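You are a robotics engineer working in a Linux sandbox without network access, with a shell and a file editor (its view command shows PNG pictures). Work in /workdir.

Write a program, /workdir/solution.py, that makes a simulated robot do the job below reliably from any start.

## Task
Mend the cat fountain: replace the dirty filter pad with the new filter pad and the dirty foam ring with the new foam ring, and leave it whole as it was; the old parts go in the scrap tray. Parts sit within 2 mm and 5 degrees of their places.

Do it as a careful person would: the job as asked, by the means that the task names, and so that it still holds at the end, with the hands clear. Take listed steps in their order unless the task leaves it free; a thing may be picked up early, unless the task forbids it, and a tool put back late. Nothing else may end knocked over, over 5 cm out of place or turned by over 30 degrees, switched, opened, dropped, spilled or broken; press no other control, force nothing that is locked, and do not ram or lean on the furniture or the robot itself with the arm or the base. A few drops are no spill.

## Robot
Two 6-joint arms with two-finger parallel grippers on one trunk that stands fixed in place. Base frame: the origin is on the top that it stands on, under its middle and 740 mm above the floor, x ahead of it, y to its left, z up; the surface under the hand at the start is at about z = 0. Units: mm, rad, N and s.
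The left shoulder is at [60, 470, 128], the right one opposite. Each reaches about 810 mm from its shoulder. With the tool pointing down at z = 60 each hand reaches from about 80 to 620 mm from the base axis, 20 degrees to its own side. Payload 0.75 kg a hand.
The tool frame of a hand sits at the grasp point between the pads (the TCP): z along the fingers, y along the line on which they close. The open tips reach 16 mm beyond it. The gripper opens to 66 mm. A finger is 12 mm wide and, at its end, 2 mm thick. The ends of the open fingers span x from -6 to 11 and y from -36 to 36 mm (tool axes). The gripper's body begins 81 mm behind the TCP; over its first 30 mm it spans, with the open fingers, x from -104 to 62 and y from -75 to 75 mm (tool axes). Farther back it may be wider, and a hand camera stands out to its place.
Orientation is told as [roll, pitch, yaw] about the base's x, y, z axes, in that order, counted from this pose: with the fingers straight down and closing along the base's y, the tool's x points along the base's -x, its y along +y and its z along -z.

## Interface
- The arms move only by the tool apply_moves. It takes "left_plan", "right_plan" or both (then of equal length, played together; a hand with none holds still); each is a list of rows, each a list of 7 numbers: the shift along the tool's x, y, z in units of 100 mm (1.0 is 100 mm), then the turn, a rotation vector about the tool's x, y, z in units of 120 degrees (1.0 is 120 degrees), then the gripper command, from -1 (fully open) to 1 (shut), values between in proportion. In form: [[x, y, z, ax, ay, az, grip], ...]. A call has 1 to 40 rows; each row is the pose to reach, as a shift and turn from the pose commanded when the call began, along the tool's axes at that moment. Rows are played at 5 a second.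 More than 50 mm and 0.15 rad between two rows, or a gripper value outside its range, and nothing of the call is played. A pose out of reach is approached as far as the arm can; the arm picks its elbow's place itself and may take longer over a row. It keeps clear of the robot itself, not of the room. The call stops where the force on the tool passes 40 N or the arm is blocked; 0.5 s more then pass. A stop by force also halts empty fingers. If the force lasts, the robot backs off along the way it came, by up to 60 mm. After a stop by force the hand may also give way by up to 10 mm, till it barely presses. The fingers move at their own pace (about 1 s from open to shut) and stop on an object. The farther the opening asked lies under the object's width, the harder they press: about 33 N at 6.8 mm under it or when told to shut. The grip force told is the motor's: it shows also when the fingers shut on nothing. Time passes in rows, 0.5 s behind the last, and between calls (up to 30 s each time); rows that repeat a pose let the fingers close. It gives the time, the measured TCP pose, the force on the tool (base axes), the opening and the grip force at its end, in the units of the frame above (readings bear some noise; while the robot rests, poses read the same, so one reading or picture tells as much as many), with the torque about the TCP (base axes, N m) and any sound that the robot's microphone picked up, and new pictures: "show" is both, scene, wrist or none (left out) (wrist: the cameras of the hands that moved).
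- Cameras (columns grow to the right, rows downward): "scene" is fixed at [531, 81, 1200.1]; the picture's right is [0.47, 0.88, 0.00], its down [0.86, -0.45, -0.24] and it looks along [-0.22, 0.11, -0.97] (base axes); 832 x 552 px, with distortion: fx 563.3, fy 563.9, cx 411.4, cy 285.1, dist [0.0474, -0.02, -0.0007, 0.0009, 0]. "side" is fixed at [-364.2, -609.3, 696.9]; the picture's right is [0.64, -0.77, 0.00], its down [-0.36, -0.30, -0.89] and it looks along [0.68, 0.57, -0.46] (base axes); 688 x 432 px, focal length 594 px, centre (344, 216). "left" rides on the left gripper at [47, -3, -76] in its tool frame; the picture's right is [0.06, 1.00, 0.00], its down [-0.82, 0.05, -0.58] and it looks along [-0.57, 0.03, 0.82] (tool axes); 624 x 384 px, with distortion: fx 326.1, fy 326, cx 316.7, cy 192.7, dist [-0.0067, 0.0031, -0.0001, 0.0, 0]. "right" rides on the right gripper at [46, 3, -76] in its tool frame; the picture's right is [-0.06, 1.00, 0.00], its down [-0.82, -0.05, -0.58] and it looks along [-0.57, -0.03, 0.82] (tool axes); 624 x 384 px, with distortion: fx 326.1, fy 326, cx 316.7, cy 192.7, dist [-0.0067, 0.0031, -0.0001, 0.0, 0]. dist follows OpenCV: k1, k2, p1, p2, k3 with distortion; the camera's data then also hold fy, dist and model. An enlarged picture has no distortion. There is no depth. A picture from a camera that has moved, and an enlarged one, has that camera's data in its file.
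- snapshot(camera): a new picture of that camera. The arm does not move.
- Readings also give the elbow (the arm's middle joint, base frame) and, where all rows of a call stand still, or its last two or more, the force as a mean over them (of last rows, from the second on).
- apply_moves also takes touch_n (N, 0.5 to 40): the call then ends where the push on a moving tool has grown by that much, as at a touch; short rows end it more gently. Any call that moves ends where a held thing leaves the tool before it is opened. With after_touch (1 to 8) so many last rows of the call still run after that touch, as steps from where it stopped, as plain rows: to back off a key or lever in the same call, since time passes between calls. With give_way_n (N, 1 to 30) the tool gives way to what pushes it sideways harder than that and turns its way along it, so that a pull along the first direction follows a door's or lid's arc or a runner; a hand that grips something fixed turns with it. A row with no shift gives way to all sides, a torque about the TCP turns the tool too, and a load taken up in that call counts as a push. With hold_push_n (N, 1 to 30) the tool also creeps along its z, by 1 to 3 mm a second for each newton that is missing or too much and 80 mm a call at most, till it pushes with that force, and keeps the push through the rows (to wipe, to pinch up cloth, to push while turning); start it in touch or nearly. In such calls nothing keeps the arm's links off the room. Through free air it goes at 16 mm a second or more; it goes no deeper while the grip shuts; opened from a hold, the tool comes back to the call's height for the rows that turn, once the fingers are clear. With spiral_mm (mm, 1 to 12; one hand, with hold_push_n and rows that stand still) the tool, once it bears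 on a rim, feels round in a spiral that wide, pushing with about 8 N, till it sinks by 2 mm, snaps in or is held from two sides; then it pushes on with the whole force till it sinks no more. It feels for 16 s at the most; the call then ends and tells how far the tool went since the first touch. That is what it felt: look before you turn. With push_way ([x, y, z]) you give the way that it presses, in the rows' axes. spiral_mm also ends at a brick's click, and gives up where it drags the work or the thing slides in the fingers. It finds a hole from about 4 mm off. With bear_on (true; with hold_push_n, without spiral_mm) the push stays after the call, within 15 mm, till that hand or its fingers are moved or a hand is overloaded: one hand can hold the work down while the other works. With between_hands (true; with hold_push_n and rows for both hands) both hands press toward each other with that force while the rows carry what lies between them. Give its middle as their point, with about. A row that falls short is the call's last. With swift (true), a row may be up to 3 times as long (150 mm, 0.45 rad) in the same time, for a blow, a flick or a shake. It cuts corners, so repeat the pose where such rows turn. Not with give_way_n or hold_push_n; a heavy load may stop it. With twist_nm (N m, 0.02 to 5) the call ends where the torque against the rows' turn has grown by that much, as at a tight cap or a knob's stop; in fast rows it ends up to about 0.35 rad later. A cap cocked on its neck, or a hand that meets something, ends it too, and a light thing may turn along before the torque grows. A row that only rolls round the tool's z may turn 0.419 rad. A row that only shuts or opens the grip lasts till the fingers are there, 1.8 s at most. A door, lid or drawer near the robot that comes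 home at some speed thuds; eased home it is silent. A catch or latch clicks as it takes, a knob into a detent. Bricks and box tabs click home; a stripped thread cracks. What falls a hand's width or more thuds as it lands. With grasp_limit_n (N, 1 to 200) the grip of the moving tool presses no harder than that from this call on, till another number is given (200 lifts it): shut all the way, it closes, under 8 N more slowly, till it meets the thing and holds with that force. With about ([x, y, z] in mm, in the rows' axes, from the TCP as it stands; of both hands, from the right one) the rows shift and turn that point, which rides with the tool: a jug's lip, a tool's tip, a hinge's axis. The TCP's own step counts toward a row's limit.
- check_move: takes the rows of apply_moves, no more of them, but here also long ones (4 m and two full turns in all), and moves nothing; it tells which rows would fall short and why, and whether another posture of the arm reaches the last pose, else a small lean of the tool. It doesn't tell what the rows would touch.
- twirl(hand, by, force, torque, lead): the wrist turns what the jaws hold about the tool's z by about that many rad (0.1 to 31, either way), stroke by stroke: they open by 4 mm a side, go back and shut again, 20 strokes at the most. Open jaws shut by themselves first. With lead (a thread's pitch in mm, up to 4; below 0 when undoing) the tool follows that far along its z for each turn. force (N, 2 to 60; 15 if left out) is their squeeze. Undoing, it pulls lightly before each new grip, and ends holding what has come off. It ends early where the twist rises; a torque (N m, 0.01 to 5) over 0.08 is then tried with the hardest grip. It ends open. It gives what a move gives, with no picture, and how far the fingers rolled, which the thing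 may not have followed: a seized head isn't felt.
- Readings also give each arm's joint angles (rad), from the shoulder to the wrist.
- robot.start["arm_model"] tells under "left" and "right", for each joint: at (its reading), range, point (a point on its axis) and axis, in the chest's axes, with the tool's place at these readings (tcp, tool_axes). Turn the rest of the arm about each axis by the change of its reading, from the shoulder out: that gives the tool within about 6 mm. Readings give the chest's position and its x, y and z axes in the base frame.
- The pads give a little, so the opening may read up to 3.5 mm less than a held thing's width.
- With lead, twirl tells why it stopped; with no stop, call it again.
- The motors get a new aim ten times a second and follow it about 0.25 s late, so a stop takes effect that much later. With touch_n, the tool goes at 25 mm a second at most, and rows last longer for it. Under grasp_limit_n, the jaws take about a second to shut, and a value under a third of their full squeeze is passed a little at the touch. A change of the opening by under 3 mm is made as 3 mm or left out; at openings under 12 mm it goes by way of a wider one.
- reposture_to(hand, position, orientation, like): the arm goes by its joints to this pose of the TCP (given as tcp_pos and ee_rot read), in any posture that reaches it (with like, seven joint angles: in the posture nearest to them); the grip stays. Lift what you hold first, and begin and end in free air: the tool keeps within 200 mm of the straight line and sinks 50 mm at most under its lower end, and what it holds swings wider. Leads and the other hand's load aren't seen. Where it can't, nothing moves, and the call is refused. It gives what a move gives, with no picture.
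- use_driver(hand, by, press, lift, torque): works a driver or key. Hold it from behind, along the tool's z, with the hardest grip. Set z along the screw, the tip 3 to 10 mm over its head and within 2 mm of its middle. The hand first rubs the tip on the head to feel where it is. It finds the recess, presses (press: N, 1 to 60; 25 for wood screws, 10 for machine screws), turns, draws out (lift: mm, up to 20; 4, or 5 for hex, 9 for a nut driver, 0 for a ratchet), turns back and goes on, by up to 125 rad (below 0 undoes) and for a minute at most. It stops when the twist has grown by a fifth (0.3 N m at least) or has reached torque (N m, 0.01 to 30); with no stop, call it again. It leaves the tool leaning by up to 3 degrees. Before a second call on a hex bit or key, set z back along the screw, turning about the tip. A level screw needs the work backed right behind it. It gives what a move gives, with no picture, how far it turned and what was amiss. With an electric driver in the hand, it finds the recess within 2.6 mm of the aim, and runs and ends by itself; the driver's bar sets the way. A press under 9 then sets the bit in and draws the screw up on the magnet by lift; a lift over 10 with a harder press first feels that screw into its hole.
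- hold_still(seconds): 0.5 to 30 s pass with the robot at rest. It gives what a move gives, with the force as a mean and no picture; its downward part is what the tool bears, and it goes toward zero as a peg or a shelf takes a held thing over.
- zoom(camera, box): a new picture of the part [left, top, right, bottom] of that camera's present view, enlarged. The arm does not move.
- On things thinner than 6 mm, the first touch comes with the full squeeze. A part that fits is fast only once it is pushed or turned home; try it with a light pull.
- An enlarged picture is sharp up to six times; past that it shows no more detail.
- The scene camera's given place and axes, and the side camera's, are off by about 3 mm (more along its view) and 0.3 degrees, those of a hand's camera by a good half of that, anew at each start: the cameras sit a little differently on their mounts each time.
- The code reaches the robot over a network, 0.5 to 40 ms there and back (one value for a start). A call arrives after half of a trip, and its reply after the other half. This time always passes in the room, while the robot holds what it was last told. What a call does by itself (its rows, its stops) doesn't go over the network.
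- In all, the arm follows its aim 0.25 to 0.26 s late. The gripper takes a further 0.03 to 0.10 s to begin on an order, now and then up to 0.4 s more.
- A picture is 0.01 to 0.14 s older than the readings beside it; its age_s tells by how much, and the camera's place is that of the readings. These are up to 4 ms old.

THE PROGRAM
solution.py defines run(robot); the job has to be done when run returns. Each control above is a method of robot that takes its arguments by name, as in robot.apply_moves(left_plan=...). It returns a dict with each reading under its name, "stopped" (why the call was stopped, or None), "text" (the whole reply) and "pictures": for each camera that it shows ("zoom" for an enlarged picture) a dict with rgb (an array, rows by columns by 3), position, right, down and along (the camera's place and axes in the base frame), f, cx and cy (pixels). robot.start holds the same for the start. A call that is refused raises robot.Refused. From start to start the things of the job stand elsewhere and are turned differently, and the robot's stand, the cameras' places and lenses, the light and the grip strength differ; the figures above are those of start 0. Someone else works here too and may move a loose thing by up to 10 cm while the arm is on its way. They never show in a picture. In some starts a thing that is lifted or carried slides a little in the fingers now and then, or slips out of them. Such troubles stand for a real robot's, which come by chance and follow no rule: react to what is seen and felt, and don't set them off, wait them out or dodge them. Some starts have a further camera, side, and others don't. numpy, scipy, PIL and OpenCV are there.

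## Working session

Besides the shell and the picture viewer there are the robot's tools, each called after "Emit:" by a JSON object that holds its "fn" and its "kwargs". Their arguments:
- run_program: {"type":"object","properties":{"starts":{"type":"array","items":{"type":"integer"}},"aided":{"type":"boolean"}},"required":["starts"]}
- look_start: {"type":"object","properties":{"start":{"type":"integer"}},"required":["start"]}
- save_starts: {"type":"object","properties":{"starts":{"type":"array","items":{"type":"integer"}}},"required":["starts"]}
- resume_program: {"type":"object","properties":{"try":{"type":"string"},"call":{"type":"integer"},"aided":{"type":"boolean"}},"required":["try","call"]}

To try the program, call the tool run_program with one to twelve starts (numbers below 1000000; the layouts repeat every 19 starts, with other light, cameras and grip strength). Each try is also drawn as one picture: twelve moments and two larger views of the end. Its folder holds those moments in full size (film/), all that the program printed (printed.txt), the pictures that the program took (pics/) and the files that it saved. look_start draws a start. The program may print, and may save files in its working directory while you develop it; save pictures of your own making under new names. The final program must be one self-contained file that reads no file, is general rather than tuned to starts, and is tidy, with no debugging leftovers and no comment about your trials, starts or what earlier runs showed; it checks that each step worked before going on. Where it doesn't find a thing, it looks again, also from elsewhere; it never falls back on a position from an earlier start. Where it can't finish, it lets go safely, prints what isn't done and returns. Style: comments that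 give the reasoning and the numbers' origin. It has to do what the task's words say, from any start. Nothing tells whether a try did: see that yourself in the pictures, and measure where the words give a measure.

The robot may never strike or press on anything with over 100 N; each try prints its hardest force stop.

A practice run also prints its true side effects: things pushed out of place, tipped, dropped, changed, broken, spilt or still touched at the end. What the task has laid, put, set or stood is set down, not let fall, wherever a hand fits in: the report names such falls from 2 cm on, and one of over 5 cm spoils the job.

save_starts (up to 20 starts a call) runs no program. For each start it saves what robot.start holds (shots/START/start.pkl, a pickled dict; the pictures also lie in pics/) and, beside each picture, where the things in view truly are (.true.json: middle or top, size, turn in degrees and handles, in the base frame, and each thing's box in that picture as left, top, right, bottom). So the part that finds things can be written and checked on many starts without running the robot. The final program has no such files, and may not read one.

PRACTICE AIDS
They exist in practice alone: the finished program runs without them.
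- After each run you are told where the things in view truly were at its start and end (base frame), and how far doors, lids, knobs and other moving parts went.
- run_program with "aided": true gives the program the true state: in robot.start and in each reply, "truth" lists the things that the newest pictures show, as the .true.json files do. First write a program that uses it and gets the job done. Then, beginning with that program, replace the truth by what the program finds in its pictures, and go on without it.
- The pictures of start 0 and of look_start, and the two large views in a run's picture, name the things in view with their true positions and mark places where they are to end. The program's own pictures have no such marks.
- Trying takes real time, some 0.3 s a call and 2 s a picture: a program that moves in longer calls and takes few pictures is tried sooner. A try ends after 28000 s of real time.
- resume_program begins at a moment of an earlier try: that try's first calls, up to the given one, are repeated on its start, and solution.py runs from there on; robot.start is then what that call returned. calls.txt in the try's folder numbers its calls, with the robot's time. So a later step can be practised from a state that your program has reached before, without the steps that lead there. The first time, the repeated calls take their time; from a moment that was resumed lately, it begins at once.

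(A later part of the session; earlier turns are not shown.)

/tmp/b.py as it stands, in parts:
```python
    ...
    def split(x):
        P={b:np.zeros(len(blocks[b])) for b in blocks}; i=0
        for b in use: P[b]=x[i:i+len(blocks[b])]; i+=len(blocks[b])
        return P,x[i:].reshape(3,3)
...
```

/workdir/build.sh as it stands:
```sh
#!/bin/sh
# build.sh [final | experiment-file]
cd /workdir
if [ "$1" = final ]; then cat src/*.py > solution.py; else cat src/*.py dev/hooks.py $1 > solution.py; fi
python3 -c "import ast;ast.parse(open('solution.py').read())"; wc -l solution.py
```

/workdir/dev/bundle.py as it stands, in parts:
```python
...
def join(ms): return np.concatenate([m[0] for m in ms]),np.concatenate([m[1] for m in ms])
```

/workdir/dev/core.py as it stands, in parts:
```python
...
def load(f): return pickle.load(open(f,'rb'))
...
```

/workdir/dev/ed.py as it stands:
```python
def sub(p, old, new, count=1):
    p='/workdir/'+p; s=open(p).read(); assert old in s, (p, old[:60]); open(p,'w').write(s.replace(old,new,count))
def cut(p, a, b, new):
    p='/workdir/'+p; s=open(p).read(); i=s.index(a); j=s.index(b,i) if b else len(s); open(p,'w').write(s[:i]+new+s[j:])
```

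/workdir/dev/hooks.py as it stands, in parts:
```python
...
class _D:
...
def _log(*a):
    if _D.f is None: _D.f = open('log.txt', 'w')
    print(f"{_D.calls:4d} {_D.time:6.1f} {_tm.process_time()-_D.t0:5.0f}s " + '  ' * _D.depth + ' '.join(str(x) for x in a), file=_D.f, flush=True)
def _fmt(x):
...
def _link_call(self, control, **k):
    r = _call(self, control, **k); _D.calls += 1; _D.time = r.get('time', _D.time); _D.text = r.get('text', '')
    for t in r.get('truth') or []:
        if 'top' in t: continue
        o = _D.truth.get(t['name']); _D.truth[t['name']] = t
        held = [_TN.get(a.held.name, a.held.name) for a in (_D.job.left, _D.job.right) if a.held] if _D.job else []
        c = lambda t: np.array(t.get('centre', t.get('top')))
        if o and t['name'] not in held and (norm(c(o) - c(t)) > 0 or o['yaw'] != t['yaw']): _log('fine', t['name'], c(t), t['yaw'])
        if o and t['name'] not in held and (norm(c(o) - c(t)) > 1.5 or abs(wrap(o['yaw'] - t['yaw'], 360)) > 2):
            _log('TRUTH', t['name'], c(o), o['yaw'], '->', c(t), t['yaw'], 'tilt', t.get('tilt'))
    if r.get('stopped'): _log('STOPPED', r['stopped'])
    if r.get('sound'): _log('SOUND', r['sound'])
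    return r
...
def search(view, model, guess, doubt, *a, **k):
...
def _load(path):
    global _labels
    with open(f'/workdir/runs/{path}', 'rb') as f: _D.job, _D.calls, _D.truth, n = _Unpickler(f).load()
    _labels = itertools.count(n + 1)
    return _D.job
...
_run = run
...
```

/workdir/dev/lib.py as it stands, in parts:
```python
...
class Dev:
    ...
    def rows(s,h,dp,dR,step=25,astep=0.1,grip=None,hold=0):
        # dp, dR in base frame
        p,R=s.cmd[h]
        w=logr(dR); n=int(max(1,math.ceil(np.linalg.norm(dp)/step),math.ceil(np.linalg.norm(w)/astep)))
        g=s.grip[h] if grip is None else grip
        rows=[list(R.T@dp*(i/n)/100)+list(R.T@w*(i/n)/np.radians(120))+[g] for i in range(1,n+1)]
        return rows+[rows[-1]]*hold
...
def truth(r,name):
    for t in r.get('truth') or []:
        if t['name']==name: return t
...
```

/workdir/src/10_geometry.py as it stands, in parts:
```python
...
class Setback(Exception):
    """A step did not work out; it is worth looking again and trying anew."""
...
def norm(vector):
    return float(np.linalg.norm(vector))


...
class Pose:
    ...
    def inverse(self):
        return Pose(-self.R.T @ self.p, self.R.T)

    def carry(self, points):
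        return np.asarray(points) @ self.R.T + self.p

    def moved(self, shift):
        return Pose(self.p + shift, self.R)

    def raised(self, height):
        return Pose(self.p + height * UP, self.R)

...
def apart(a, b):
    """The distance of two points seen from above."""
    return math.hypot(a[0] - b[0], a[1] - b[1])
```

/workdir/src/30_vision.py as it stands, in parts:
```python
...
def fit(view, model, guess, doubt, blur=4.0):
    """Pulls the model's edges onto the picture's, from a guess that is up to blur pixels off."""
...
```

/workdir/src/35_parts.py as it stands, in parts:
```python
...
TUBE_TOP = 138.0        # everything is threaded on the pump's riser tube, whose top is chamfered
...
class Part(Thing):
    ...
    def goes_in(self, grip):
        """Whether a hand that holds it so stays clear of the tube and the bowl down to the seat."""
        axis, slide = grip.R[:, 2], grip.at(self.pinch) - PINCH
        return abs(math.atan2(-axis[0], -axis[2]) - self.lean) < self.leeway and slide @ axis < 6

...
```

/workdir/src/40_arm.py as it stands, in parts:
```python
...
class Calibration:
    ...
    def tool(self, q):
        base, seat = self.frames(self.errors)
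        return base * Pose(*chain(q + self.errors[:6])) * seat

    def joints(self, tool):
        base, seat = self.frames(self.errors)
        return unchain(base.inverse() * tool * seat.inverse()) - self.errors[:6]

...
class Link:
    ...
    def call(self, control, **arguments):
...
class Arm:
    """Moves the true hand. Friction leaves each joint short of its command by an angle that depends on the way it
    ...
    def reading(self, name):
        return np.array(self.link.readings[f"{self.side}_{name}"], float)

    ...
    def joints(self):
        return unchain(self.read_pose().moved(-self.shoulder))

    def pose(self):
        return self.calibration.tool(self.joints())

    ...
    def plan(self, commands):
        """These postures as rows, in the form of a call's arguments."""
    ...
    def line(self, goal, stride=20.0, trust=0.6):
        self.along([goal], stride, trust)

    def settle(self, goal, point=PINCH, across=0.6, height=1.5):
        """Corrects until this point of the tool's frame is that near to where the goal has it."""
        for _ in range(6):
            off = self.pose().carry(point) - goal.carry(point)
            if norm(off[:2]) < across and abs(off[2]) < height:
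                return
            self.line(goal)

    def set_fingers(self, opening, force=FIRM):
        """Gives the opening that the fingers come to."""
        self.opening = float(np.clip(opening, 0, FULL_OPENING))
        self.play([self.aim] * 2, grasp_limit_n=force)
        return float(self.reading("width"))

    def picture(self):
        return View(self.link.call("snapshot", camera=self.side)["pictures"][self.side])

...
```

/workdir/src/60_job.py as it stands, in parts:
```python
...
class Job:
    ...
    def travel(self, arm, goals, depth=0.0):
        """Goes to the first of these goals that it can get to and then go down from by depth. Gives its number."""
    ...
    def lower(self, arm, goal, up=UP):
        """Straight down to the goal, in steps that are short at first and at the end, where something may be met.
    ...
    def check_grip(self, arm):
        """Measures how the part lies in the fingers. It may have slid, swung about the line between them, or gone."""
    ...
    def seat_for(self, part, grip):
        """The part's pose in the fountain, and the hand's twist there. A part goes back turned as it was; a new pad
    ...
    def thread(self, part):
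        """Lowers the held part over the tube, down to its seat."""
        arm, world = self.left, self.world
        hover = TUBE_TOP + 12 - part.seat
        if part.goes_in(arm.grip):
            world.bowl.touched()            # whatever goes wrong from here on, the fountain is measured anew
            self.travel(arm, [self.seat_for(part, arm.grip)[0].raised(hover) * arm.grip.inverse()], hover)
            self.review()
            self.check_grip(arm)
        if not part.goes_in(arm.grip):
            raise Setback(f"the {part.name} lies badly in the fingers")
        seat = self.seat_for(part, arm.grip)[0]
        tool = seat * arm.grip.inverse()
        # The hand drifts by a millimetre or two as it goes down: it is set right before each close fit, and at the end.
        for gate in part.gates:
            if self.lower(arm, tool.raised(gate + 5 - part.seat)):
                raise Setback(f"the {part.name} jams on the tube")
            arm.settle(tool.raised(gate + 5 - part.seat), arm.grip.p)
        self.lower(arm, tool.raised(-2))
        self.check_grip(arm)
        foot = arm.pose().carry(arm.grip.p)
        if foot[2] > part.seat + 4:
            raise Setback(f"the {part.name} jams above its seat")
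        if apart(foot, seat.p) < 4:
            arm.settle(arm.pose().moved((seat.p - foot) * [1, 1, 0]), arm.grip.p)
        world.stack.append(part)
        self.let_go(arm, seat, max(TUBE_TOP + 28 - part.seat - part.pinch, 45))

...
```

```bash
cd /workdir && for s in 21 24; do awk '/(park|install) steel dome/{p=1} /(scrap|install flower)/{p=0} p' runs/028_start$s/log.txt | grep -E 'true\[|set_fingers|lift|let_go|thread' | sed -E 's/^ *([0-9]+) +[0-9.]+ +[0-9]+s/\1/; s/  */ /g' | cut -c1-150; done; sed -n 1,3p runs/028_start21/pics/000_scene.json | cut -c1-200; python3 -c "
import json;d=json.load(open('/workdir/shots/2/pics/000_scene.true.json'))
for t in d['things']: print(t)" | cut -c1-400
```

```text
106 = True <[189.58 114.69 74. ] tilt0.0 yaw27.9> true[187. 117. 98.] foot74.0 tilt0 yaw-122.0
107 set_fingers (50.0,) -> 49.7 gf0.0
111 = True <[189.71 114.74 74. ] tilt0.0 yaw27.9> true[187. 117. 98.] foot74.0 tilt0 yaw-122.0
121 set_fingers (0, 15.0) -> 27.6 gf14.7
121 lift left steel dome -1.22
123 = grip pinch[-0.84 -0.01 -1.08] axis[ 0.3 -0.28 -57.29] true[188. 117. 172.] foot146.0 tilt1 yaw-122.0
128 = grip pinch[-0.23 -0.01 0.92] axis[ 0.54 -0.18 -57.29] true[ 13. 218. 82.] foot57.0 tilt0 yaw-167.0
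137 let_go left <[ 15. 215. 0.] tilt0.0 yaw-2.2> 45
138 set_fingers (50.0,) -> 49.7 gf0.0
140 = True <[ 14.87 214.71 0. ] tilt0.0 yaw-2.2> true[ 12. 217. 24.] foot0.0 tilt0 yaw-167.0
634 = True <[ 14.3 214.37 0. ] tilt0.0 yaw-2.2> true[ 12. 217. 24.] foot0.0 tilt0 yaw-167.0
635 set_fingers (50.0,) -> 50.4 gf0.1
639 = True <[ 14.29 214.38 0. ] tilt0.0 yaw-2.2> true[ 12. 217. 24.] foot0.0 tilt0 yaw-167.0
652 set_fingers (0, 15.0) -> 25.7 gf14.6
652 lift left steel dome -1.75
654 = grip pinch[-0.89 0.05 -1.01] axis[ 0.53 -0.16 -57.29] true[ 13. 216. 47.] foot23.0 tilt0 yaw-167.0
654 thread steel dome
659 = grip pinch[-0.92 0.02 -0.99] axis[ 0.6 -0.12 -57.29] true[187. 116. 171.] foot145.0 tilt1 yaw-137.0
677 = grip pinch[-0.92 0.07 -1.02] axis[ 0.67 -0.15 -57.29] true[186. 117. 98.] foot74.0 tilt0 yaw-137.0
677 let_go left <[189.31 114.74 74. ] tilt0.0 yaw27.9> 51.00
678 set_fingers (50.0,) -> 49.7 gf0.1
683 = True <[189.2 114.89 74. ] tilt0.0 yaw27.9> true[186. 117. 98.] foot74.0 tilt0 yaw-137.0
687 = True <[189.12 115.01 74. ] tilt0.0 yaw27.9> true[186. 117. 98.] foot74.0 tilt0 yaw-137.0
687 = <[189.1 114.99 74. ] tilt0.0 yaw27.9> true[186. 117. 98.] foot74.0 tilt0 yaw-137.0
104 = True <[257.21 205.23 74. ] tilt0.0 yaw19.8> true[249. 202. 98.] foot74.0 tilt0 yaw-130.0
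105 set_fingers (50.0,) -> 49.9 gf0.0
109 = True <[257.51 205.01 74. ] tilt0.0 yaw19.8> true[249. 202. 98.] foot74.0 tilt0 yaw-130.0
121 set_fingers (0, 15.0) -> 27.0 gf13.2
121 lift left steel dome -0.93
123 = grip pinch[-0.01 0.04 -1.39] axis[ 0.47 -0.13 -57.29] true[249. 201. 173.] foot148.0 tilt1 yaw-130.0
128 = grip pinch[ 0.44 0.13 -0.51] axis[ 2.08 0.11 -57.26] true[ 36. 204. 84.] foot57.0 tilt1 yaw-161.0
137 let_go left <[ 45. 205. 0.] tilt0.0 yaw-20.2> 45
138 set_fingers (50.0,) -> 49.6 gf0.0
140 = True <[ 44.6 205. 0. ] tilt0.0 yaw-20.2> true[ 36. 204. 24.] foot0.0 tilt0 yaw-161.0
698 = True <[ 44.52 204.36 0. ] tilt0.0 yaw-20.2> true[ 36. 204. 24.] foot0.0 tilt0 yaw-161.0
699 set_fingers (50.0,) -> 49.6 gf0.0
703 = True <[ 44.54 204.35 0. ] tilt0.0 yaw-20.2> true[ 36. 204. 24.] foot0.0 tilt0 yaw-161.0
712 set_fingers (0, 15.0) -> 25.7 gf13.3
712 lift left steel dome -1.63
714 = grip pinch[-0.64 0.06 -1.82] axis[ 0.45 0.22 -57.29] true[ 35. 205. 47.] foot22.0 tilt0 yaw-161.0
714 thread steel dome
719 = grip pinch[-0.66 0.07 -1.81] axis[ 0.59 0.23 -57.29] true[250. 203. 172.] foot147.0 tilt0 yaw-121.0
737 = grip pinch[-0.73 0.11 -1.91] axis[ 0.45 0.25 -57.29] true[250. 202. 98.] foot74.0 tilt0 yaw-121.0
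737 let_go left <[258.31 205.23 74. ] tilt0.0 yaw19.8> 51.00
738 set_fingers (50.0,) -> 48.0 gf0.0
743 = True <[257.7 204.04 74. ] tilt0.0 yaw19.8> true[249. 201. 98.] foot74.0 tilt0 yaw-121.0
747 = True <[257.76 204.54 74. ] tilt0.0 yaw19.8> true[249. 201. 98.] foot74.0 tilt0 yaw-121.0
747 = <[257.66 204.25 74. ] tilt0.0 yaw19.8> true[249. 201. 98.] foot74.0 tilt0 yaw-121.0
{"position": [-173.8, 127.8, 1143.4], "right": [-0.2819, -0.9595, 0.0], "down": [-0.8906, 0.2617, -0.3719], "along": [0.3568, -0.1048, -0.9283], "f": 735.1, "cx": 411.4, "cy": 285.1, "fy": 735.9, "dis
{'name': 'cat fountain bowl', 'centre': [187.0, 117.0, 69.0], 'size': [170.0, 170.0, 138.0], 'yaw': -122.0, 'tilt': 0, 'foot_top_z': [0.0, 138.0], 'box': [403, 325, 496, 375]}
{'name': 'foam ring', 'centre': [359.0, 326.0, 13.0], 'size': [51.0, 51.0, 26.0], 'yaw': -87.0, 'tilt': 0, 'foot_top_z': [0.0, 26.0], 'box': [319, 194, 352, 229]}
{'name': 'filter pad', 'centre': [286.0, 514.0, 11.0], 'size': [138.0, 138.0, 21.0], 'yaw': -10.0, 'tilt': 0, 'foot_top_z': [0.0, 21.0], 'box': [175, 207, 261, 289]}
{'name': 'steel dome', 'centre': [187.0, 117.0, 98.0], 'size': [170.0, 170.0, 48.0], 'yaw': -122.0, 'tilt': 0, 'foot_top_z': [74.0, 122.0], 'box': [403, 260, 516, 372]}
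{'name': 'flower spout', 'centre': [187.0, 117.0, 139.0], 'size': [54.0, 54.0, 33.0], 'yaw': -122.0, 'tilt': 0, 'foot_top_z': [122.0, 155.0], 'box': [443, 289, 481, 326]}
{'name': 'scrap tray', 'top': [440.0, -120.0, 4.0], 'size': [244.0, 164.0], 'yaw': -90.0}
{'name': 'leaflet', 'centre': [589.0, 256.0, 133.0], 'size': [420.0, 193.0, 265.0], 'yaw': -92.0, 'tilt': 0, 'foot_top_z': [0.0, 265.0], 'box': [244, -2, 534, 152]}
```

```bash
cd /workdir && dev/lg 028_start21 119 137 'SYNC|rest|locate|inspect' | cut -c1-170 | head -20;  dev/lg 028_start24 121 128 'SYNC|rest|locate|inspect' | cut -c1-170
```

```text
119 along <H[190.57 112.39 125.] lean0.0 yaw-70> off[-0.76 -0.06 0.5] [-0.2 -0.11 0.13] F[-0.4 -0.4 3.9] w49.7
120 along <H[190.57 112.39 123.] lean0.0 yaw-70> off[-0.76 0.25 0.5] [-0.2 -0.1 0.13] F[-0.6 -0.4 4.4] w49.7
120 = 0.00
121 set_fingers (0, 15.0) -> 27.6 gf14.7
121 lift left steel dome -1.22
122 along <H[190.27 113.25 200.59] lean0.3 yaw-70> off[1.08 0.2 -5.52] [0.83 0.09 -0.05] F[-0.1 -2. -8.3] w27.6
122 check_grip left
123 search v031 [<[190.75 115.5 147.18] tilt0.6 yaw27.9> share0.98 n123] d [0.05 -0.14 -0.33]
123 = grip pinch[-0.84 -0.01 -1.08] axis[0.3 -0.28 -57.29] true[188. 117. 172.] foot146.0 tilt1 yaw-122.0
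123 put_down left .
126 along <H[14.75 213.32 107.91] lean0.4 yaw-100> off[0.32 0.16 -0.22] [-0.04 0.05 0.08] F[1.5 -0.2 3.7] w25.7
126 review
127 check_grip left
128 search v033 [<[15.27 215.58 57.78] tilt0.3 yaw-2.2> share0.94 n116] d [-0.01 0.45 -2.]
128 = grip pinch[-0.23 -0.01 0.92] axis[0.54 -0.18 -57.29] true[13. 218. 82.] foot57.0 tilt0 yaw-167.0
128 lower left <H[14.63 212.67 47.9] lean0.6 yaw-100>
129 along <H[14.63 212.67 103.69] lean0.6 yaw-100> off[-0.05 0.43 0.01] [-0.1 0.17 0.08] F[-0.1 -1.1 2.5] w25.7
130 along <H[14.63 212.67 99.69] lean0.6 yaw-100> off[0.06 0.46 0.41] [0.02 0.15 0.07] F[-0.2 -0.2 3.] w25.7
131 along <H[14.63 212.67 95.69] lean0.6 yaw-100> off[-0.13 0.39 -0.28] [0.02 0.16 0.06] F[-0.4 1.1 3.5] w25.7
132 along <H[14.63 212.67 89.69] lean0.6 yaw-100> off[-0.01 0.1 0.65] [0.01 -0.24 -0.36] F[0.1 0.4 3.2] w25.7
121 set_fingers (0, 15.0) -> 27.0 gf13.2
121 lift left steel dome -0.93
122 along <H[258.97 202.98 200.52] lean0.2 yaw-53> off[0.01 -0.53 -4.13] [0.72 0.56 0.17] F[1.6 -1. -8.6] w27.0
122 check_grip left
123 search v031 [<[257.16 204.91 148.83] tilt0.6 yaw19.9> share0.94 n115] d [0.28 -0.29 -0.09]
123 = grip pinch[-0.01 0.04 -1.39] axis[0.47 -0.13 -57.29] true[249. 201. 173.] foot148.0 tilt1 yaw-130.0
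123 put_down left .
126 along <H[44.83 202.46 107.59] lean0.5 yaw-93> off[-0.44 0.48 -0.2] [0.2 -0.04 0.14] F[-0.1 -0.9 3.7] w25.7
126 review
127 check_grip left
128 search v033 [<[44.47 204.96 58.95] tilt1.4 yaw-20.0> share0.93 n111] d [-0.12 -0.69 -0.86]
128 = grip pinch[0.44 0.13 -0.51] axis[2.08 0.11 -57.26] true[36. 204. 84.] foot57.0 tilt1 yaw-161.0
128 lower left <H[44.68 201.8 46.38] lean2.1 yaw-93>
```

```bash
cd /workdir && for d in runs/01[89]* runs/02[458]*; do awk -v d=$(basename $d) '/ (thread|pick|let_go|inspect|put_down) /{ctx=$4" "$5" "$6" "$7} /TRUTH (dirty )?filter (pad|holder)/{ if ($0 ~ / 78\.\]| 81\.\]/) {w=$0; getline; match($0,/F\[[^]]*\]/); print d, ctx, "|", w, substr($0,RSTART,RLENGTH)}}' $d/log.txt | sed -E 's/ +/ /g; s/ [0-9.]+ [0-9]+s//g; s/<[^>]*>?//' | cut -c1-170; done | head -40
```

```text
018_start3 let_go left  [328. 154. 81.] -123.0 tilt 0 
028_start24 pick left dirty filter | 166 TRUTH dirty filter pad [249. 202. 78.] -130.0 -> [251. 203. 78.] -130.0 tilt 0 
028_start24 thread flower spout | 784 TRUTH filter pad [250. 202. 78.] -131.0 -> [250. 200. 78.] -125.0 tilt 0 F[-5.3 11.5 -1.6]
028_start24 thread flower spout | 785 TRUTH filter pad [250. 200. 78.] -125.0 -> [250. 202. 78.] -120.0 tilt 0 F[-1.2 5.2 0.7]
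028_start25 thread steel dome | 702 TRUTH filter pad [229. 254. 78.] -46.0 -> [229. 254. 78.] -49.0 tilt 0 F[ 4.6 -1.8 6.4]
028_start29 thread steel dome | 738 TRUTH filter pad [184. 143. 79.] 65.0 -> [185. 143. 78.] 68.0 tilt 0 F[ 2.6 -1.7 12.5]
028_start37 thread steel dome | 689 TRUTH filter pad [212. 194. 78.] 77.0 -> [214. 194. 78.] 83.0 tilt 0 F[ 0.4 -1. 11.6]
```

```bash
cd /workdir && for s in 19 25 29; do grep -E ' thread steel' runs/028_start$s/log.txt | cut -c1-80; done; cat > dev/e7.py <<'E'
def experiment(robot):
    import glob
    t=robot.start['time']
    job=_load({888:'028_start37/ck/661.pkl'}.get(int(t)) or CK); w=job.world; arm=job.left; part=w.dome
    pad=lambda: (*_D.truth['filter pad']['centre'],_D.truth['filter pad']['yaw'])
    hover = TUBE_TOP + 12 - part.seat
    job.travel(arm, [job.seat_for(part, arm.grip)[0].raised(hover) * arm.grip.inverse()], hover)
    job.check_grip(arm)
    seat = job.seat_for(part, arm.grip)[0]; tool = seat * arm.grip.inverse()
    for gate in part.gates:
        job.lower(arm, tool.raised(gate + 5 - part.seat)); arm.settle(tool.raised(gate + 5 - part.seat), arm.grip.p)
    arm.picture(); last=[pad()]; print(last)
    def note(tag):
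        p=pad()
        if p!=last[0]: print(n,tag,p,arm.reading('force')[2]); last[0]=p
    for n in range(60):
        if n%2:
            job.lower(arm, tool.raised(-2)); note('press')
        else:
            job.lower(arm, tool.raised(1.2)); note('down'); z=arm.pose().carry(arm.grip.p)[2]
            arm.set_fingers(50); note(f'drop{z:.1f}')
            arm.line(tool); arm.set_fingers(0); note('grip'); job.check_grip(arm); tool = seat * arm.grip.inverse()
        arm.line(tool.raised(11),stride=6); arm.settle(tool.raised(11), arm.grip.p); note('up')
CK='028_start29/ck/714.pkl'
E
./build.sh dev/e7.py
```

```text
 641  852.4    39s       thread steel dome
 675  876.6    38s       thread steel dome
 714  960.5    42s       thread steel dome
2010 solution.py
```

Emit:
{"fn": "resume_program", "kwargs": {"try": "028_start37", "call": 661, "aided": true}}

```text
start 37: the program ran to its end; ended at 1118 s after 190 calls; force stops 0; side effects: cf dome is still touched; picture: runs/030_start37/film.png
truly, at the start (base frame, mm): cat fountain bowl middle [212.0, 194.0, 69.0], turned -102.0 degrees; foam ring middle [362.0, 80.0, 13.0], turned -180.0 degrees; filter pad middle [294.0, 459.0, 11.0], turned 114.0 degrees; steel dome middle [212.0, 194.0, 98.0], turned -102.0 degrees; flower spout middle [212.0, 194.0, 139.0], turned -102.0 degrees; scrap tray top [440.0, -120.0, 4.0], turned -90.0 degrees; leaflet middle [597.0, 246.0, 133.0], turned -89.0 degrees
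truly, at the end (base frame, mm): cat fountain bowl middle [207.0, 202.0, 69.0], turned -102.0 degrees; filter holder middle [208.0, 201.0, 81.0], turned -103.0 degrees; filter pad middle [209.0, 202.0, 78.0], turned 84.0 degrees; steel dome middle [206.0, 202.0, 98.0], turned -97.0 degrees; flower spout middle [63.0, 162.0, 17.0], turned 151.0 degrees; dirty filter pad middle [440.0, -160.0, 15.0], turned -157.0 degrees; dirty foam ring middle [438.0, -55.0, 17.0], turned -97.0 degrees; scrap tray top [440.0, -120.0, 4.0], turned -90.0 degrees; leaflet middle [597.0, 246.0, 133.0], turned -89.0 degrees; scrap tray middle [440.0, -120.0, 15.0], turned -90.0 degrees
[(212.0, 194.0, 78.0, 77.0)]
3 press (213.0, 194.0, 78.0, 83.0) 14.6
3 up (214.0, 194.0, 78.0, 83.0) -8.9
16 up (214.0, 195.0, 78.0, 83.0) -0.7
19 press (213.0, 195.0, 78.0, 83.0) 3.5
19 up (210.0, 200.0, 78.0, 84.0) 3.4
 arm was stopped: stopped in row 4 (left hand): the held thing left the tool; the commanded pose is now the measured one
calls 851 time 1118 cpu 3
```

```bash
cd /workdir && dev/lg 030_start37 815 852 'SYNC|rest|locate|inspect|search' | sed -E 's/<H\[[^ ]+ [^ ]+ ([^]]+)\][^>]*>/z\1/' | cut -c1-150 | head -70
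```

```text
815 fine filter pad [214. 195. 78.] 83.0
815 along z136.25 off[-0.52 0.95 -0.59] [-0.08 -0.07 0.08] F[0. -3.8 -9.9] w26.2
816 along z136.25 off[0.58 0.85 -0.98] [0.04 0.4 0.08] F[-6.3 7.2 -4.1] w26.2
817 along z136.25 off[0.8 -0.44 1.42] [-0.25 0.1 0.08] F[0.5 1.5 -7.5] w26.2
818 along z136.25 off[-0.31 0.26 0.2] [-0.04 -0.24 0.08] F[6.2 -10.2 -0.7] w26.2
818 lower left z123.25
819 along z132.46 off[0.89 0.25 -0.49] [-0.08 -0.07 -0.03] F[1.3 -1. 2.4] w26.2
820 along z128.46 off[1.09 0.35 -0.19] [0.17 0.07 -0.03] F[-0.4 1.5 -0.3] w26.2
821 along z124.46 off[0.3 -0.46 0.61] [0.17 0.07 -0.02] F[0.5 0.2 9.8] w26.2
822 along z123.25 off[0.1 -0.47 1.72] [-0.18 -0.01 -0.08] F[5.1 -9. 0.6] w26.1
822 = 0.00
823 along z136.25 off[-0.4 -0.45 0.32] [-0.19 -0. -0.1] F[0.9 -1.1 -8.1] w26.1
824 along z136.25 off[-0.11 0.66 1.21] [0.07 0.02 0.24] F[-3.4 5.7 -2.3] w26.1
825 along z136.25 off[-0.01 -0.04 -1.49] [0.41 0.23 -0.04] F[0.4 -0.8 1.1] w26.1
825 lower left z126.45
826 along z130.76 off[-0.41 -0.06 -0.6] [0.07 0.02 0.03] F[1. -2.3 2.] w26.1
827 along z126.76 off[0.1 0.03 -0.09] [-0.2 -0.08 -0.02] F[0. -1.7 2.8] w26.1
828 along z126.45 off[-1.01 -0.07 0.42] [0.07 0.02 -0.08] F[-3.8 7.1 -4.1] w26.1
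828 = 0.00
829 set_fingers (50,) -> 50.1 gf0.2
830 along z125.25 off[-0.5 -0.37 0.22] [-0.22 -0.16 -0.08] F[0.5 -2.1 3.4] w50.1
831 set_fingers (0,) -> 26.1 gf14.9
831 check_grip left
832 = grip pinch[9.24 0.56 1.97] axis[0.39 -0.04 -57.29] true[212. 194. 98.] foot74.0 tilt0 yaw-95.0
833 along z135.89 off[0.53 -0.12 -0.22] [-0.08 -0.06 -0.04] F[1. -0.6 -8.1] w26.1
834 along z135.89 off[-0.07 -0.62 0.58] [-0.18 -0.11 -0.04] F[1.7 -0.1 -7.4] w26.1
835 along z135.89 off[0.82 0.09 1.18] [-0.14 0.04 0.3] F[1.5 -4.1 -4.9] w26.1
836 along z135.89 off[0.31 1.08 -0.33] [0.06 0.16 0.08] F[5.7 -8.4 0.5] w26.1
837 along z135.89 off[0.23 -0.62 1.28] [-0.19 0.01 0.08] F[1.1 -0.5 -6.1] w26.1
838 along z135.89 off[0.13 -0.71 1.38] [-0.18 -0.11 0.08] F[4.4 -6.4 -0.7] w26.1
839 along z135.89 off[-0.28 0.39 -0.03] [0.07 -0.3 0.08] F[1.4 -0.4 3.8] w26.1
839 lower left z122.89
840 along z131.86 off[0.32 0.37 -0.39] [-0.02 -0.16 0.08] F[-0.9 -1.5 2.9] w26.1
841 along z127.86 off[0.83 -0.83 0.81] [-0.07 -0.19 0.09] F[0. -1.3 2.7] w26.1
842 along z123.86 off[0.93 -0.34 0.81] [-0.07 -0.19 0.09] F[1.2 -1.1 7.7] w25.9
843 fine filter holder [213. 194. 81.] -103.0
843 fine filter pad [213. 195. 78.] 83.0
843 along z122.89 off[0.94 -1.04 1.28] [-0.16 -0.25 -0.08] F[2.3 -0.8 3.5] w24.3
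843 = 0.00
844 fine cat fountain bowl [209. 198. 69.] -102.0
844 TRUTH cat fountain bowl [212. 194. 69.] -102.0 -> [209. 198. 69.] -102.0 tilt 0
844 fine filter holder [210. 197. 81.] -103.0
844 TRUTH filter holder [213. 194. 81.] -103.0 -> [210. 197. 81.] -103.0 tilt 0
844 fine filter pad [211. 198. 78.] 84.0
844 TRUTH filter pad [213. 195. 78.] 83.0 -> [211. 198. 78.] 84.0 tilt 0
844 along z135.89 off[0.95 -1.81 0.89] [-0.38 -0.11 -0.09] F[3.2 -6.2 -8.5] w18.7
845 fine cat fountain bowl [209. 199. 69.] -102.0
845 fine filter holder [209. 199. 81.] -103.0
845 TRUTH filter holder [210. 197. 81.] -103.0 -> [209. 199. 81.] -103.0 tilt 0
845 fine filter pad [210. 199. 78.] 84.0
845 along z135.89 off[0.03 -0.31 1.67] [-0.37 -0.36 -0.15] F[7.7 -14.1 0.2] w18.7
846 fine cat fountain bowl [208. 199. 69.] -102.0
846 fine filter pad [210. 200. 78.] 84.0
846 along z135.89 off[0.73 -0.62 0.18] [0.06 0.16 0.3] F[-2.4 4.3 -2.] w17.9
847 along z135.89 off[0.53 -0.81 0.27] [0.16 -0.24 -0.33] F[6.3 -10. 0.] w17.8
848 along z135.89 off[0.53 -0.71 0.68] [-0.33 -0.2 -0.21] F[5.4 -10.4 -5.3] w17.8
849 fine cat fountain bowl [208. 200. 69.] -102.0
849 along z135.89 off[0.53 -0.31 0.68] [-0.23 -0.14 0.02] F[3.2 -3. 0.9] w17.8
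850 along z135.89 off[0.53 -0.31 0.58] [-0.13 -0.08 0.08] F[5.6 -5.5 3.4] w17.8
850 lower left z126.09
851 fine cat fountain bowl [207. 202. 69.] -102.0
851 TRUTH cat fountain bowl [208. 200. 69.] -102.0 -> [207. 202. 69.] -102.0 tilt 0
851 fine filter holder [208. 201. 81.] -103.0
851 TRUTH filter holder [209. 199. 81.] -103.0 -> [208. 201. 81.] -103.0 tilt 0
851 fine filter pad [209. 202. 78.] 84.0
851 TRUTH filter pad [210. 200. 78.] 84.0 -> [209. 202. 78.] 84.0 tilt 0
851 STOPPED stopped in row 4 (left hand): the held thing left the tool; the commanded pose is now the measured one
851 !! along Setback the left arm was stopped: stopped in row 4 (left hand): the held thing left the tool; the commanded pose is now the measured one
851 !! lower Setback the left arm was stopped: stopped in row 4 (left hand): the held thing left the tool; the commanded pose is now the measured one
851 Traceback (most recent call last):
```

```bash
cd /workdir && cat > dev/e7.py <<'E'
def experiment(robot):
    t=robot.start['time']
    job=_load(min({888:'028_start37/ck/661.pkl',960:'028_start29/ck/714.pkl',876:'028_start25/ck/675.pkl'}.items(),key=lambda kv:abs(kv[0]-t))[1]); w=job.world; arm=job.left; part=w.dome
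    pad=lambda: (*_D.truth['filter pad']['centre'],_D.truth['filter pad']['yaw'])
    hover = TUBE_TOP + 12 - part.seat
    job.travel(arm, [job.seat_for(part, arm.grip)[0].raised(hover) * arm.grip.inverse()], hover)
    job.check_grip(arm)
    seat = job.seat_for(part, arm.grip)[0]; tool = tool0 = seat * arm.grip.inverse(); grip0=arm.grip
    for gate in part.gates:
        job.lower(arm, tool.raised(gate + 5 - part.seat)); arm.settle(tool.raised(gate + 5 - part.seat), arm.grip.p)
    arm.picture(); last=[pad()]; print(last); zs=[]; fs=[]
    def note(tag):
        p=pad()
        if p!=last[0]: print(n,tag,p,arm.reading('force')[2]); last[0]=p
    for n in range(24):
        if n>=12:
            job.lower(arm, tool.raised(-2)); note('press'); fs.append(int(arm.reading('force')[2]))
        else:
            job.lower(arm, tool.raised(1.2)); note('down'); z=arm.pose().carry(arm.grip.p)[2]; zs.append(round(z-74,1))
            arm.set_fingers(50); note(f'drop{z:.1f}')
            arm.line(tool0.raised(8)); arm.settle(tool0.raised(8)); job.lower(arm,tool0); arm.set_fingers(0); note('grip'); arm.grip=grip0; job.check_grip(arm); tool = seat * arm.grip.inverse()
        arm.line(tool.raised(11),stride=6); arm.settle(tool.raised(11), arm.grip.p); note('up')
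    print(*zs,fs)
E
./build.sh dev/e7.py
```

```text
2009 solution.py
```

Emit:
{"fn": "resume_program", "kwargs": {"try": "028_start37", "call": 661, "aided": true}}

```text
start 37: the program ran to its end; ended at 1221 s after 271 calls; force stops 0; side effects: cf dome is still touched; picture: runs/031_start37/film.png
truly, at the start (base frame, mm): cat fountain bowl middle [212.0, 194.0, 69.0], turned -102.0 degrees; foam ring middle [362.0, 80.0, 13.0], turned -180.0 degrees; filter pad middle [294.0, 459.0, 11.0], turned 114.0 degrees; steel dome middle [212.0, 194.0, 98.0], turned -102.0 degrees; flower spout middle [212.0, 194.0, 139.0], turned -102.0 degrees; scrap tray top [440.0, -120.0, 4.0], turned -90.0 degrees; leaflet middle [597.0, 246.0, 133.0], turned -89.0 degrees
truly, at the end (base frame, mm): cat fountain bowl middle [212.0, 194.0, 69.0], turned -102.0 degrees; filter holder middle [213.0, 194.0, 81.0], turned -103.0 degrees; filter pad middle [213.0, 195.0, 78.0], turned 85.0 degrees; steel dome middle [212.0, 194.0, 111.0], turned -98.0 degrees; flower spout middle [63.0, 162.0, 17.0], turned 151.0 degrees; dirty filter pad middle [440.0, -160.0, 15.0], turned -157.0 degrees; dirty foam ring middle [438.0, -55.0, 17.0], turned -97.0 degrees; scrap tray top [440.0, -120.0, 4.0], turned -90.0 degrees; leaflet middle [597.0, 246.0, 133.0], turned -89.0 degrees; scrap tray middle [440.0, -120.0, 15.0], turned -90.0 degrees
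[(212.0, 194.0, 78.0, 77.0)]
1 grip (213.0, 194.0, 78.0, 85.0) 8.5
8 up (213.0, 195.0, 78.0, 85.0) -0.2
1.9 2.2 1.7 1.0 0.9 1.2 0.9 1.5 1.5 0.6 1.6 1.7 [10, 11, 10, 9, 3, 6, 5, 9, 7, 8, 2, 0]
calls 932 time 1221 cpu 4
```

Emit:
{"fn": "resume_program", "kwargs": {"try": "028_start29", "call": 714, "aided": true}}

```text
start 29: the program ran to its end; ended at 1304 s after 278 calls; force stops 0; side effects: cf dome is still touched; picture: runs/032_start29/film.png
truly, at the start (base frame, mm): cat fountain bowl middle [183.0, 144.0, 69.0], turned -117.0 degrees; foam ring middle [345.0, 196.0, 13.0], turned 13.0 degrees; filter pad middle [379.0, 436.0, 11.0], turned 136.0 degrees; steel dome middle [183.0, 144.0, 98.0], turned -117.0 degrees; flower spout middle [183.0, 144.0, 139.0], turned -117.0 degrees; scrap tray top [440.0, -120.0, 4.0], turned -90.0 degrees; leaflet middle [604.0, 230.0, 133.0], turned -90.0 degrees
truly, at the end (base frame, mm): cat fountain bowl middle [183.0, 143.0, 69.0], turned -117.0 degrees; foam ring middle [183.0, 143.0, 30.0], turned 54.0 degrees; filter pad middle [184.0, 144.0, 78.0], turned 72.0 degrees; steel dome middle [183.0, 144.0, 111.0], turned -132.0 degrees; flower spout middle [29.0, 156.0, 17.0], turned 156.0 degrees; dirty filter pad middle [440.0, -160.0, 15.0], turned -164.0 degrees; dirty foam ring middle [441.0, -50.0, 17.0], turned -100.0 degrees; scrap tray top [440.0, -120.0, 4.0], turned -90.0 degrees; scrap tray middle [440.0, -120.0, 15.0], turned -90.0 degrees; leaflet middle [604.0, 230.0, 133.0], turned -90.0 degrees
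[(184.0, 143.0, 78.0, 64.0)]
1 drop74.6 (183.0, 143.0, 78.0, 64.0) 0.4
4 up (183.0, 143.0, 78.0, 63.0) -9.1
9 grip (183.0, 144.0, 78.0, 63.0) 8.0
14 press (184.0, 144.0, 78.0, 72.0) 13.6
1.0 0.6 1.4 1.6 0.9 1.3 1.6 1.3 0.8 2.1 1.9 1.5 [13, 13, 13, 10, 12, 12, 13, 11, 10, 12, 10, 8]
calls 992 time 1304 cpu 3
```

```bash
cd /workdir && cat > /tmp/e.py <<'E'
exec(open('/workdir/dev/ed.py').read())
sub('src/60_job.py','''        # The hand drifts by a millimetre or two as it goes down: it is set right before each close fit, and at the end.
''','''        # The hand drifts by a millimetre or two as it goes down, so it is set right before each close fit.
''')
sub('src/60_job.py','''        self.lower(arm, tool.raised(-2))
        self.check_grip(arm)
        foot = arm.pose().carry(arm.grip.p)
        if foot[2] > part.seat + 4:
            raise Setback(f"the {part.name} jams above its seat")
        if apart(foot, seat.p) < 4:
            arm.settle(arm.pose().moved((seat.p - foot) * [1, 1, 0]), arm.grip.p)
''','''        # Foam drags on the ring and the cage, so they are pushed home. The others are let go just over their seats,
        # as leaning on the stack can make the light pad skip sideways.
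        gap = -2 if part in (world.new_ring, world.cage) else 1.3
        self.lower(arm, tool.raised(gap))
        self.check_grip(arm)
        foot = arm.pose().carry(arm.grip.p)
        if foot[2] > part.seat + gap + 6:
            raise Setback(f"the {part.name} jams above its seat")
        if part in (world.holder, world.new_pad) and apart(foot, seat.p) < 4:       # their play adds up to over 2 mm
            arm.settle(seat.raised(gap) * arm.grip.inverse(), arm.grip.p)
''')
sub('src/35_parts.py','''        return abs(math.atan2(-axis[0], -axis[2]) - self.lean) < self.leeway and slide @ axis < 6''','''        return (abs(math.atan2(-axis[0], -axis[2]) - self.lean) < self.leeway and slide @ axis < 6
                and norm(np.cross(slide, axis)) < 5)''')
sub('dev/hooks.py','''        if o and t['name'] not in held and (norm(c(o) - c(t)) > 0 or o['yaw'] != t['yaw']): _log('fine', t['name'], c(t), t['yaw'])
''','')
E
python3 /tmp/e.py; dev/lg 028_start24 428 470 'SYNC|rest|locate|inspect|search' | sed -E 's/<H\[[^ ]+ [^ ]+ ([^]]+)\][^>]*>/z\1/' | cut -c1-150 | head -50
```

```text
428 along z146.48 off[-0.39 0.15 0.1] [0.21 0.25 0.1] F[1. -0.7 4.] w44.3
429 along z132.98 off[0.23 0.62 -1.53] [0.14 -0.1 -0.25] F[-1.8 1.8 2.2] w44.3
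430 along z117.98 off[0.41 0.26 0.63] [-0.04 -0.14 -0.16] F[1.9 0. 5.7] w44.3
431 along z102.98 off[0.25 -0.46 -0.38] [-0.06 -0.07 0.19] F[0.6 -0.2 5.7] w44.3
432 along z87.98 off[0.22 0.39 -0.25] [-0.04 0.07 0.15] F[1.2 -0.4 5.5] w44.3
433 along z79.33 off[0.38 -0.52 0.62] [0.19 0.03 -0.07] F[0.7 -1.5 5.8] w44.3
434 along z77.33 off[-0.04 -0.09 0.37] [-0.06 0.06 -0.18] F[0.2 -1.6 6.8] w44.3
434 = 0.00
434 lower left z45.33
435 along z73.7 off[-0.22 -0.16 0.88] [-0.1 0.13 -0.08] F[1.7 -0.4 4.8] w44.3
436 along z69.7 off[0.83 -0.85 0.46] [-0.18 0.02 -0.14] F[1. -0.6 6.1] w44.3
437 along z65.7 off[0.61 -0.77 1.51] [-0.23 -0.17 0.07] F[1.6 -0.8 7.6] w44.0
438 along z59.7 off[-0.69 -0.35 -0.6] [0.16 -0.03 -0.25] F[0.9 0.1 5.2] w48.7
439 along z50.7 off[-0.49 0.55 0.06] [0.07 0.39 0.19] F[-0.4 -1.8 6.3] w49.0
440 along z46.7 off[-0.6 0.14 -1.2] [0.19 0.21 -0.08] F[1.6 -3.9 5.2] w49.0
441 along z45.33 off[-0.65 0.04 0.09] [0.08 0.25 -0.12] F[0.2 -0.7 4.7] w49.0
441 = 0.00
441 check_grip left
442 = grip pinch[-3.45 0.14 -7.41] axis[-24.88 0.27 -51.61] true[249. 202. 35.] foot22.0 tilt1 yaw-68.0
442 !! thread Setback the new foam ring jams above its seat
442 !! install Setback the new foam ring jams above its seat
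444 recover
444 check_grip left
445 = grip pinch[-3.48 0.14 -7.37] axis[-24.87 0.29 -51.62] true[249. 202. 35.] foot21.0 tilt1 yaw-68.0
445 rise left
446 along z85.09 off[0.19 -0.59 2.03] [-0.31 0.03 -0.04] F[1. 0.1 -7.9] w49.0
446 check_grip left
447 = grip pinch[-3.42 0.08 -7.46] axis[-24.83 0.19 -51.63] true[249. 202. 77.] foot63.0 tilt1 yaw-69.0
447 rise right
447 install new foam ring
447 park new foam ring
447 fetch left new foam ring
447 put_down left .
450 along z83.09 off[0.44 0.1 -1.38] [0.02 0.09 -0.03] F[1.7 0.6 3.8] w49.0
450 review
451 check_grip left
452 = grip pinch[-3.58 0.11 -7.16] axis[-24.72 0.29 -51.69] true[392. 270. 71.] foot58.0 tilt0 yaw-125.0
452 lower left z21.29
453 along z77.71 off[0.59 -0.3 -0.25] [-0.06 0.13 0.18] F[1.4 1.4 4.4] w49.0
454 along z73.71 off[0.17 0.12 -0.62] [-0.03 0.11 0.1] F[2.8 -0.3 4.8] w49.0
455 along z69.71 off[0.17 0.18 -0.16] [-0.17 -0.26 -0.37] F[2.1 -0.1 4.8] w49.0
456 along z63.71 off[-0.37 -0.03 0.11] [0.16 -0.06 -0.05] F[2.1 -0.3 5.] w49.0
457 along z54.71 off[0.22 -0.04 -0.54] [0.25 0.03 0.1] F[2.9 -0.3 4.6] w49.0
458 along z41.21 off[-0.17 -0.22 -0.24] [0.11 0.18 -0.07] F[1.6 -0.2 5.4] w49.0
459 along z26.21 off[-0.14 0.32 -0.08] [0.08 -0.3 -0.07] F[3. -1.7 4.8] w49.0
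460 along z22.21 off[-0.07 0.35 1.17] [0.04 -0.12 0.05] F[-1.2 0.7 6.6] w49.0
461 along z21.29 off[0.17 0.08 1.81] [-0.08 -0.13 0.13] F[-2.6 1.4 8.7] w49.0
461 = 0.00
461 let_go left <[400. 275. 0.] tilt0.0 yaw-109.7> 45
462 set_fingers (73.0,) -> 66.0 gf0.1
```

```bash
cd /workdir && cat > dev/slides.py <<'E'
import re,sys,glob,numpy as np
np.set_printoptions(precision=1,suppress=True)
for pat in sys.argv[1:]:
  for d in sorted(glob.glob(f'/workdir/runs/{pat}*')):
    out=[];last=None
    for l in open(d+'/log.txt'):
        m=re.search(r' lift (left|right) ([a-z ]+) ',l)
        if m: name=m.group(2); last=None
        m=re.search(r'= grip pinch\[([^\]]+)\] axis\[([^\]]+)\]',l)
        if m:
            p=np.array(m.group(1).split(),float); a=np.array(m.group(2).split(),float)
            if last is None:
                if np.linalg.norm(p)>3.5: out.append(f'{l.split()[0]} {name} first {p}')
            elif np.linalg.norm(p-last[0])>2.6 or np.linalg.norm(a-last[1])>3: out.append(f'{l.split()[0]} {name} {p-last[0]} {a-last[1]}')
            last=(p,a)
        if 'slipped out' in l and '!! check_grip' in l: out.append(f'{l.split()[0]} {name} OUT')
    if out: print(d.split('/')[-1],' | '.join(out)[:330])
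E
python3 dev/slides.py 018 019 024 025 028
```

```text
018_start2 316 new foam ring OUT | 343 new foam ring OUT
024_start10 376 new foam ring [ 4.6 -0.8  6.3] [ 6.   3.2 -2.5] | 383 new foam ring OUT
024_start11 309 dirty foam ring OUT | 569 steel dome OUT | 605 steel dome [-0.  -0.1  4.8] [0.1 0.  0. ]
024_start13 401 pump cage first [-1.6  0.1  6.8] | 580 flower spout first [1.3 0.1 3.5]
025_start12 458 new foam ring [-1.2  0.1 -3.4] [-1.7  0.7  0.9]
025_start14 273 filter holder OUT | 366 pump cage [-0.2 -0.1  2.6] [-0.8 -0.1  0. ]
025_start15 422 new foam ring OUT | 454 new foam ring OUT | 488 new foam ring OUT | 523 new foam ring OUT | 579 new foam ring [ 0.3  0.  -3.2] [ 1.5  0.4 -0.7]
025_start16 415 new foam ring OUT | 587 filter holder OUT | 791 flower spout [ 0.1 -0.   6.1] [-0.4  0.3  0. ]
025_start17 501 new foam ring [ 1.   0.1 -2.5] [-0.7  0.   0.4]
028_start24 442 new foam ring [-2.2  0.1 -6.9] [ 0.1  0.5 -0. ]
028_start29 130 steel dome OUT | 170 steel dome [ 0.4 -0.   4.7] [-0.7 -0.4  0. ] | 496 new foam ring [ 1.  -0.  -2.5] [-0.1 -0.1  0. ]
```

```bash
cd /workdir && cat > dev/inject.py <<'E'
import random as _rnd
_R=_rnd.Random(); _done={}
_play=Arm.play
def _slip_play(self, commands, **options):
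    part=self.held
    if part is None or len(commands)<9 or options: return _play(self, commands, **options)
    key=(part.name,_D.step)
    if key not in _done: _done[key]=_R.choice([0,1,1]) if _R.random()<RATE.get(part.name,RATE[None]) else -1
    _done[key]-=1
    if _done[key]!=-1: return _play(self, commands, **options)
    k=_R.randint(3,len(commands)-4)
    st=_play(self,commands[:k]) if k>30 else None
    if st: return st
    head=[] if k>30 else commands[:k]
    a=self.plan(head+commands[k:k+4]); rows=a[f'{self.side}_plan']; g=1-2*min(66,float(self.reading('width'))+12)/66
    for r in rows[len(head):]: r[6]=g
    self.link.call('apply_moves',**a); self.aim=commands[k+3]
    _log('STOPPED injected',part.name,_fmt(self.pose()*self.grip))
    _play(self,[self.aim]*2); self.aim=self.joints()
    return 'injected slip'
Arm.play=_slip_play
_ins=Job.insist
def _insist(self,step,*a):
    _D.step=step.__name__; return _ins(self,step,*a)
Job.insist=_insist
def experiment(robot):
    _R.seed(str(robot.start['right_tcp_pos'])+SEED); _run(robot)
RATE={None:0.4}; SEED='a'
E
./build.sh dev/inject.py
```

```text
2017 solution.py
```

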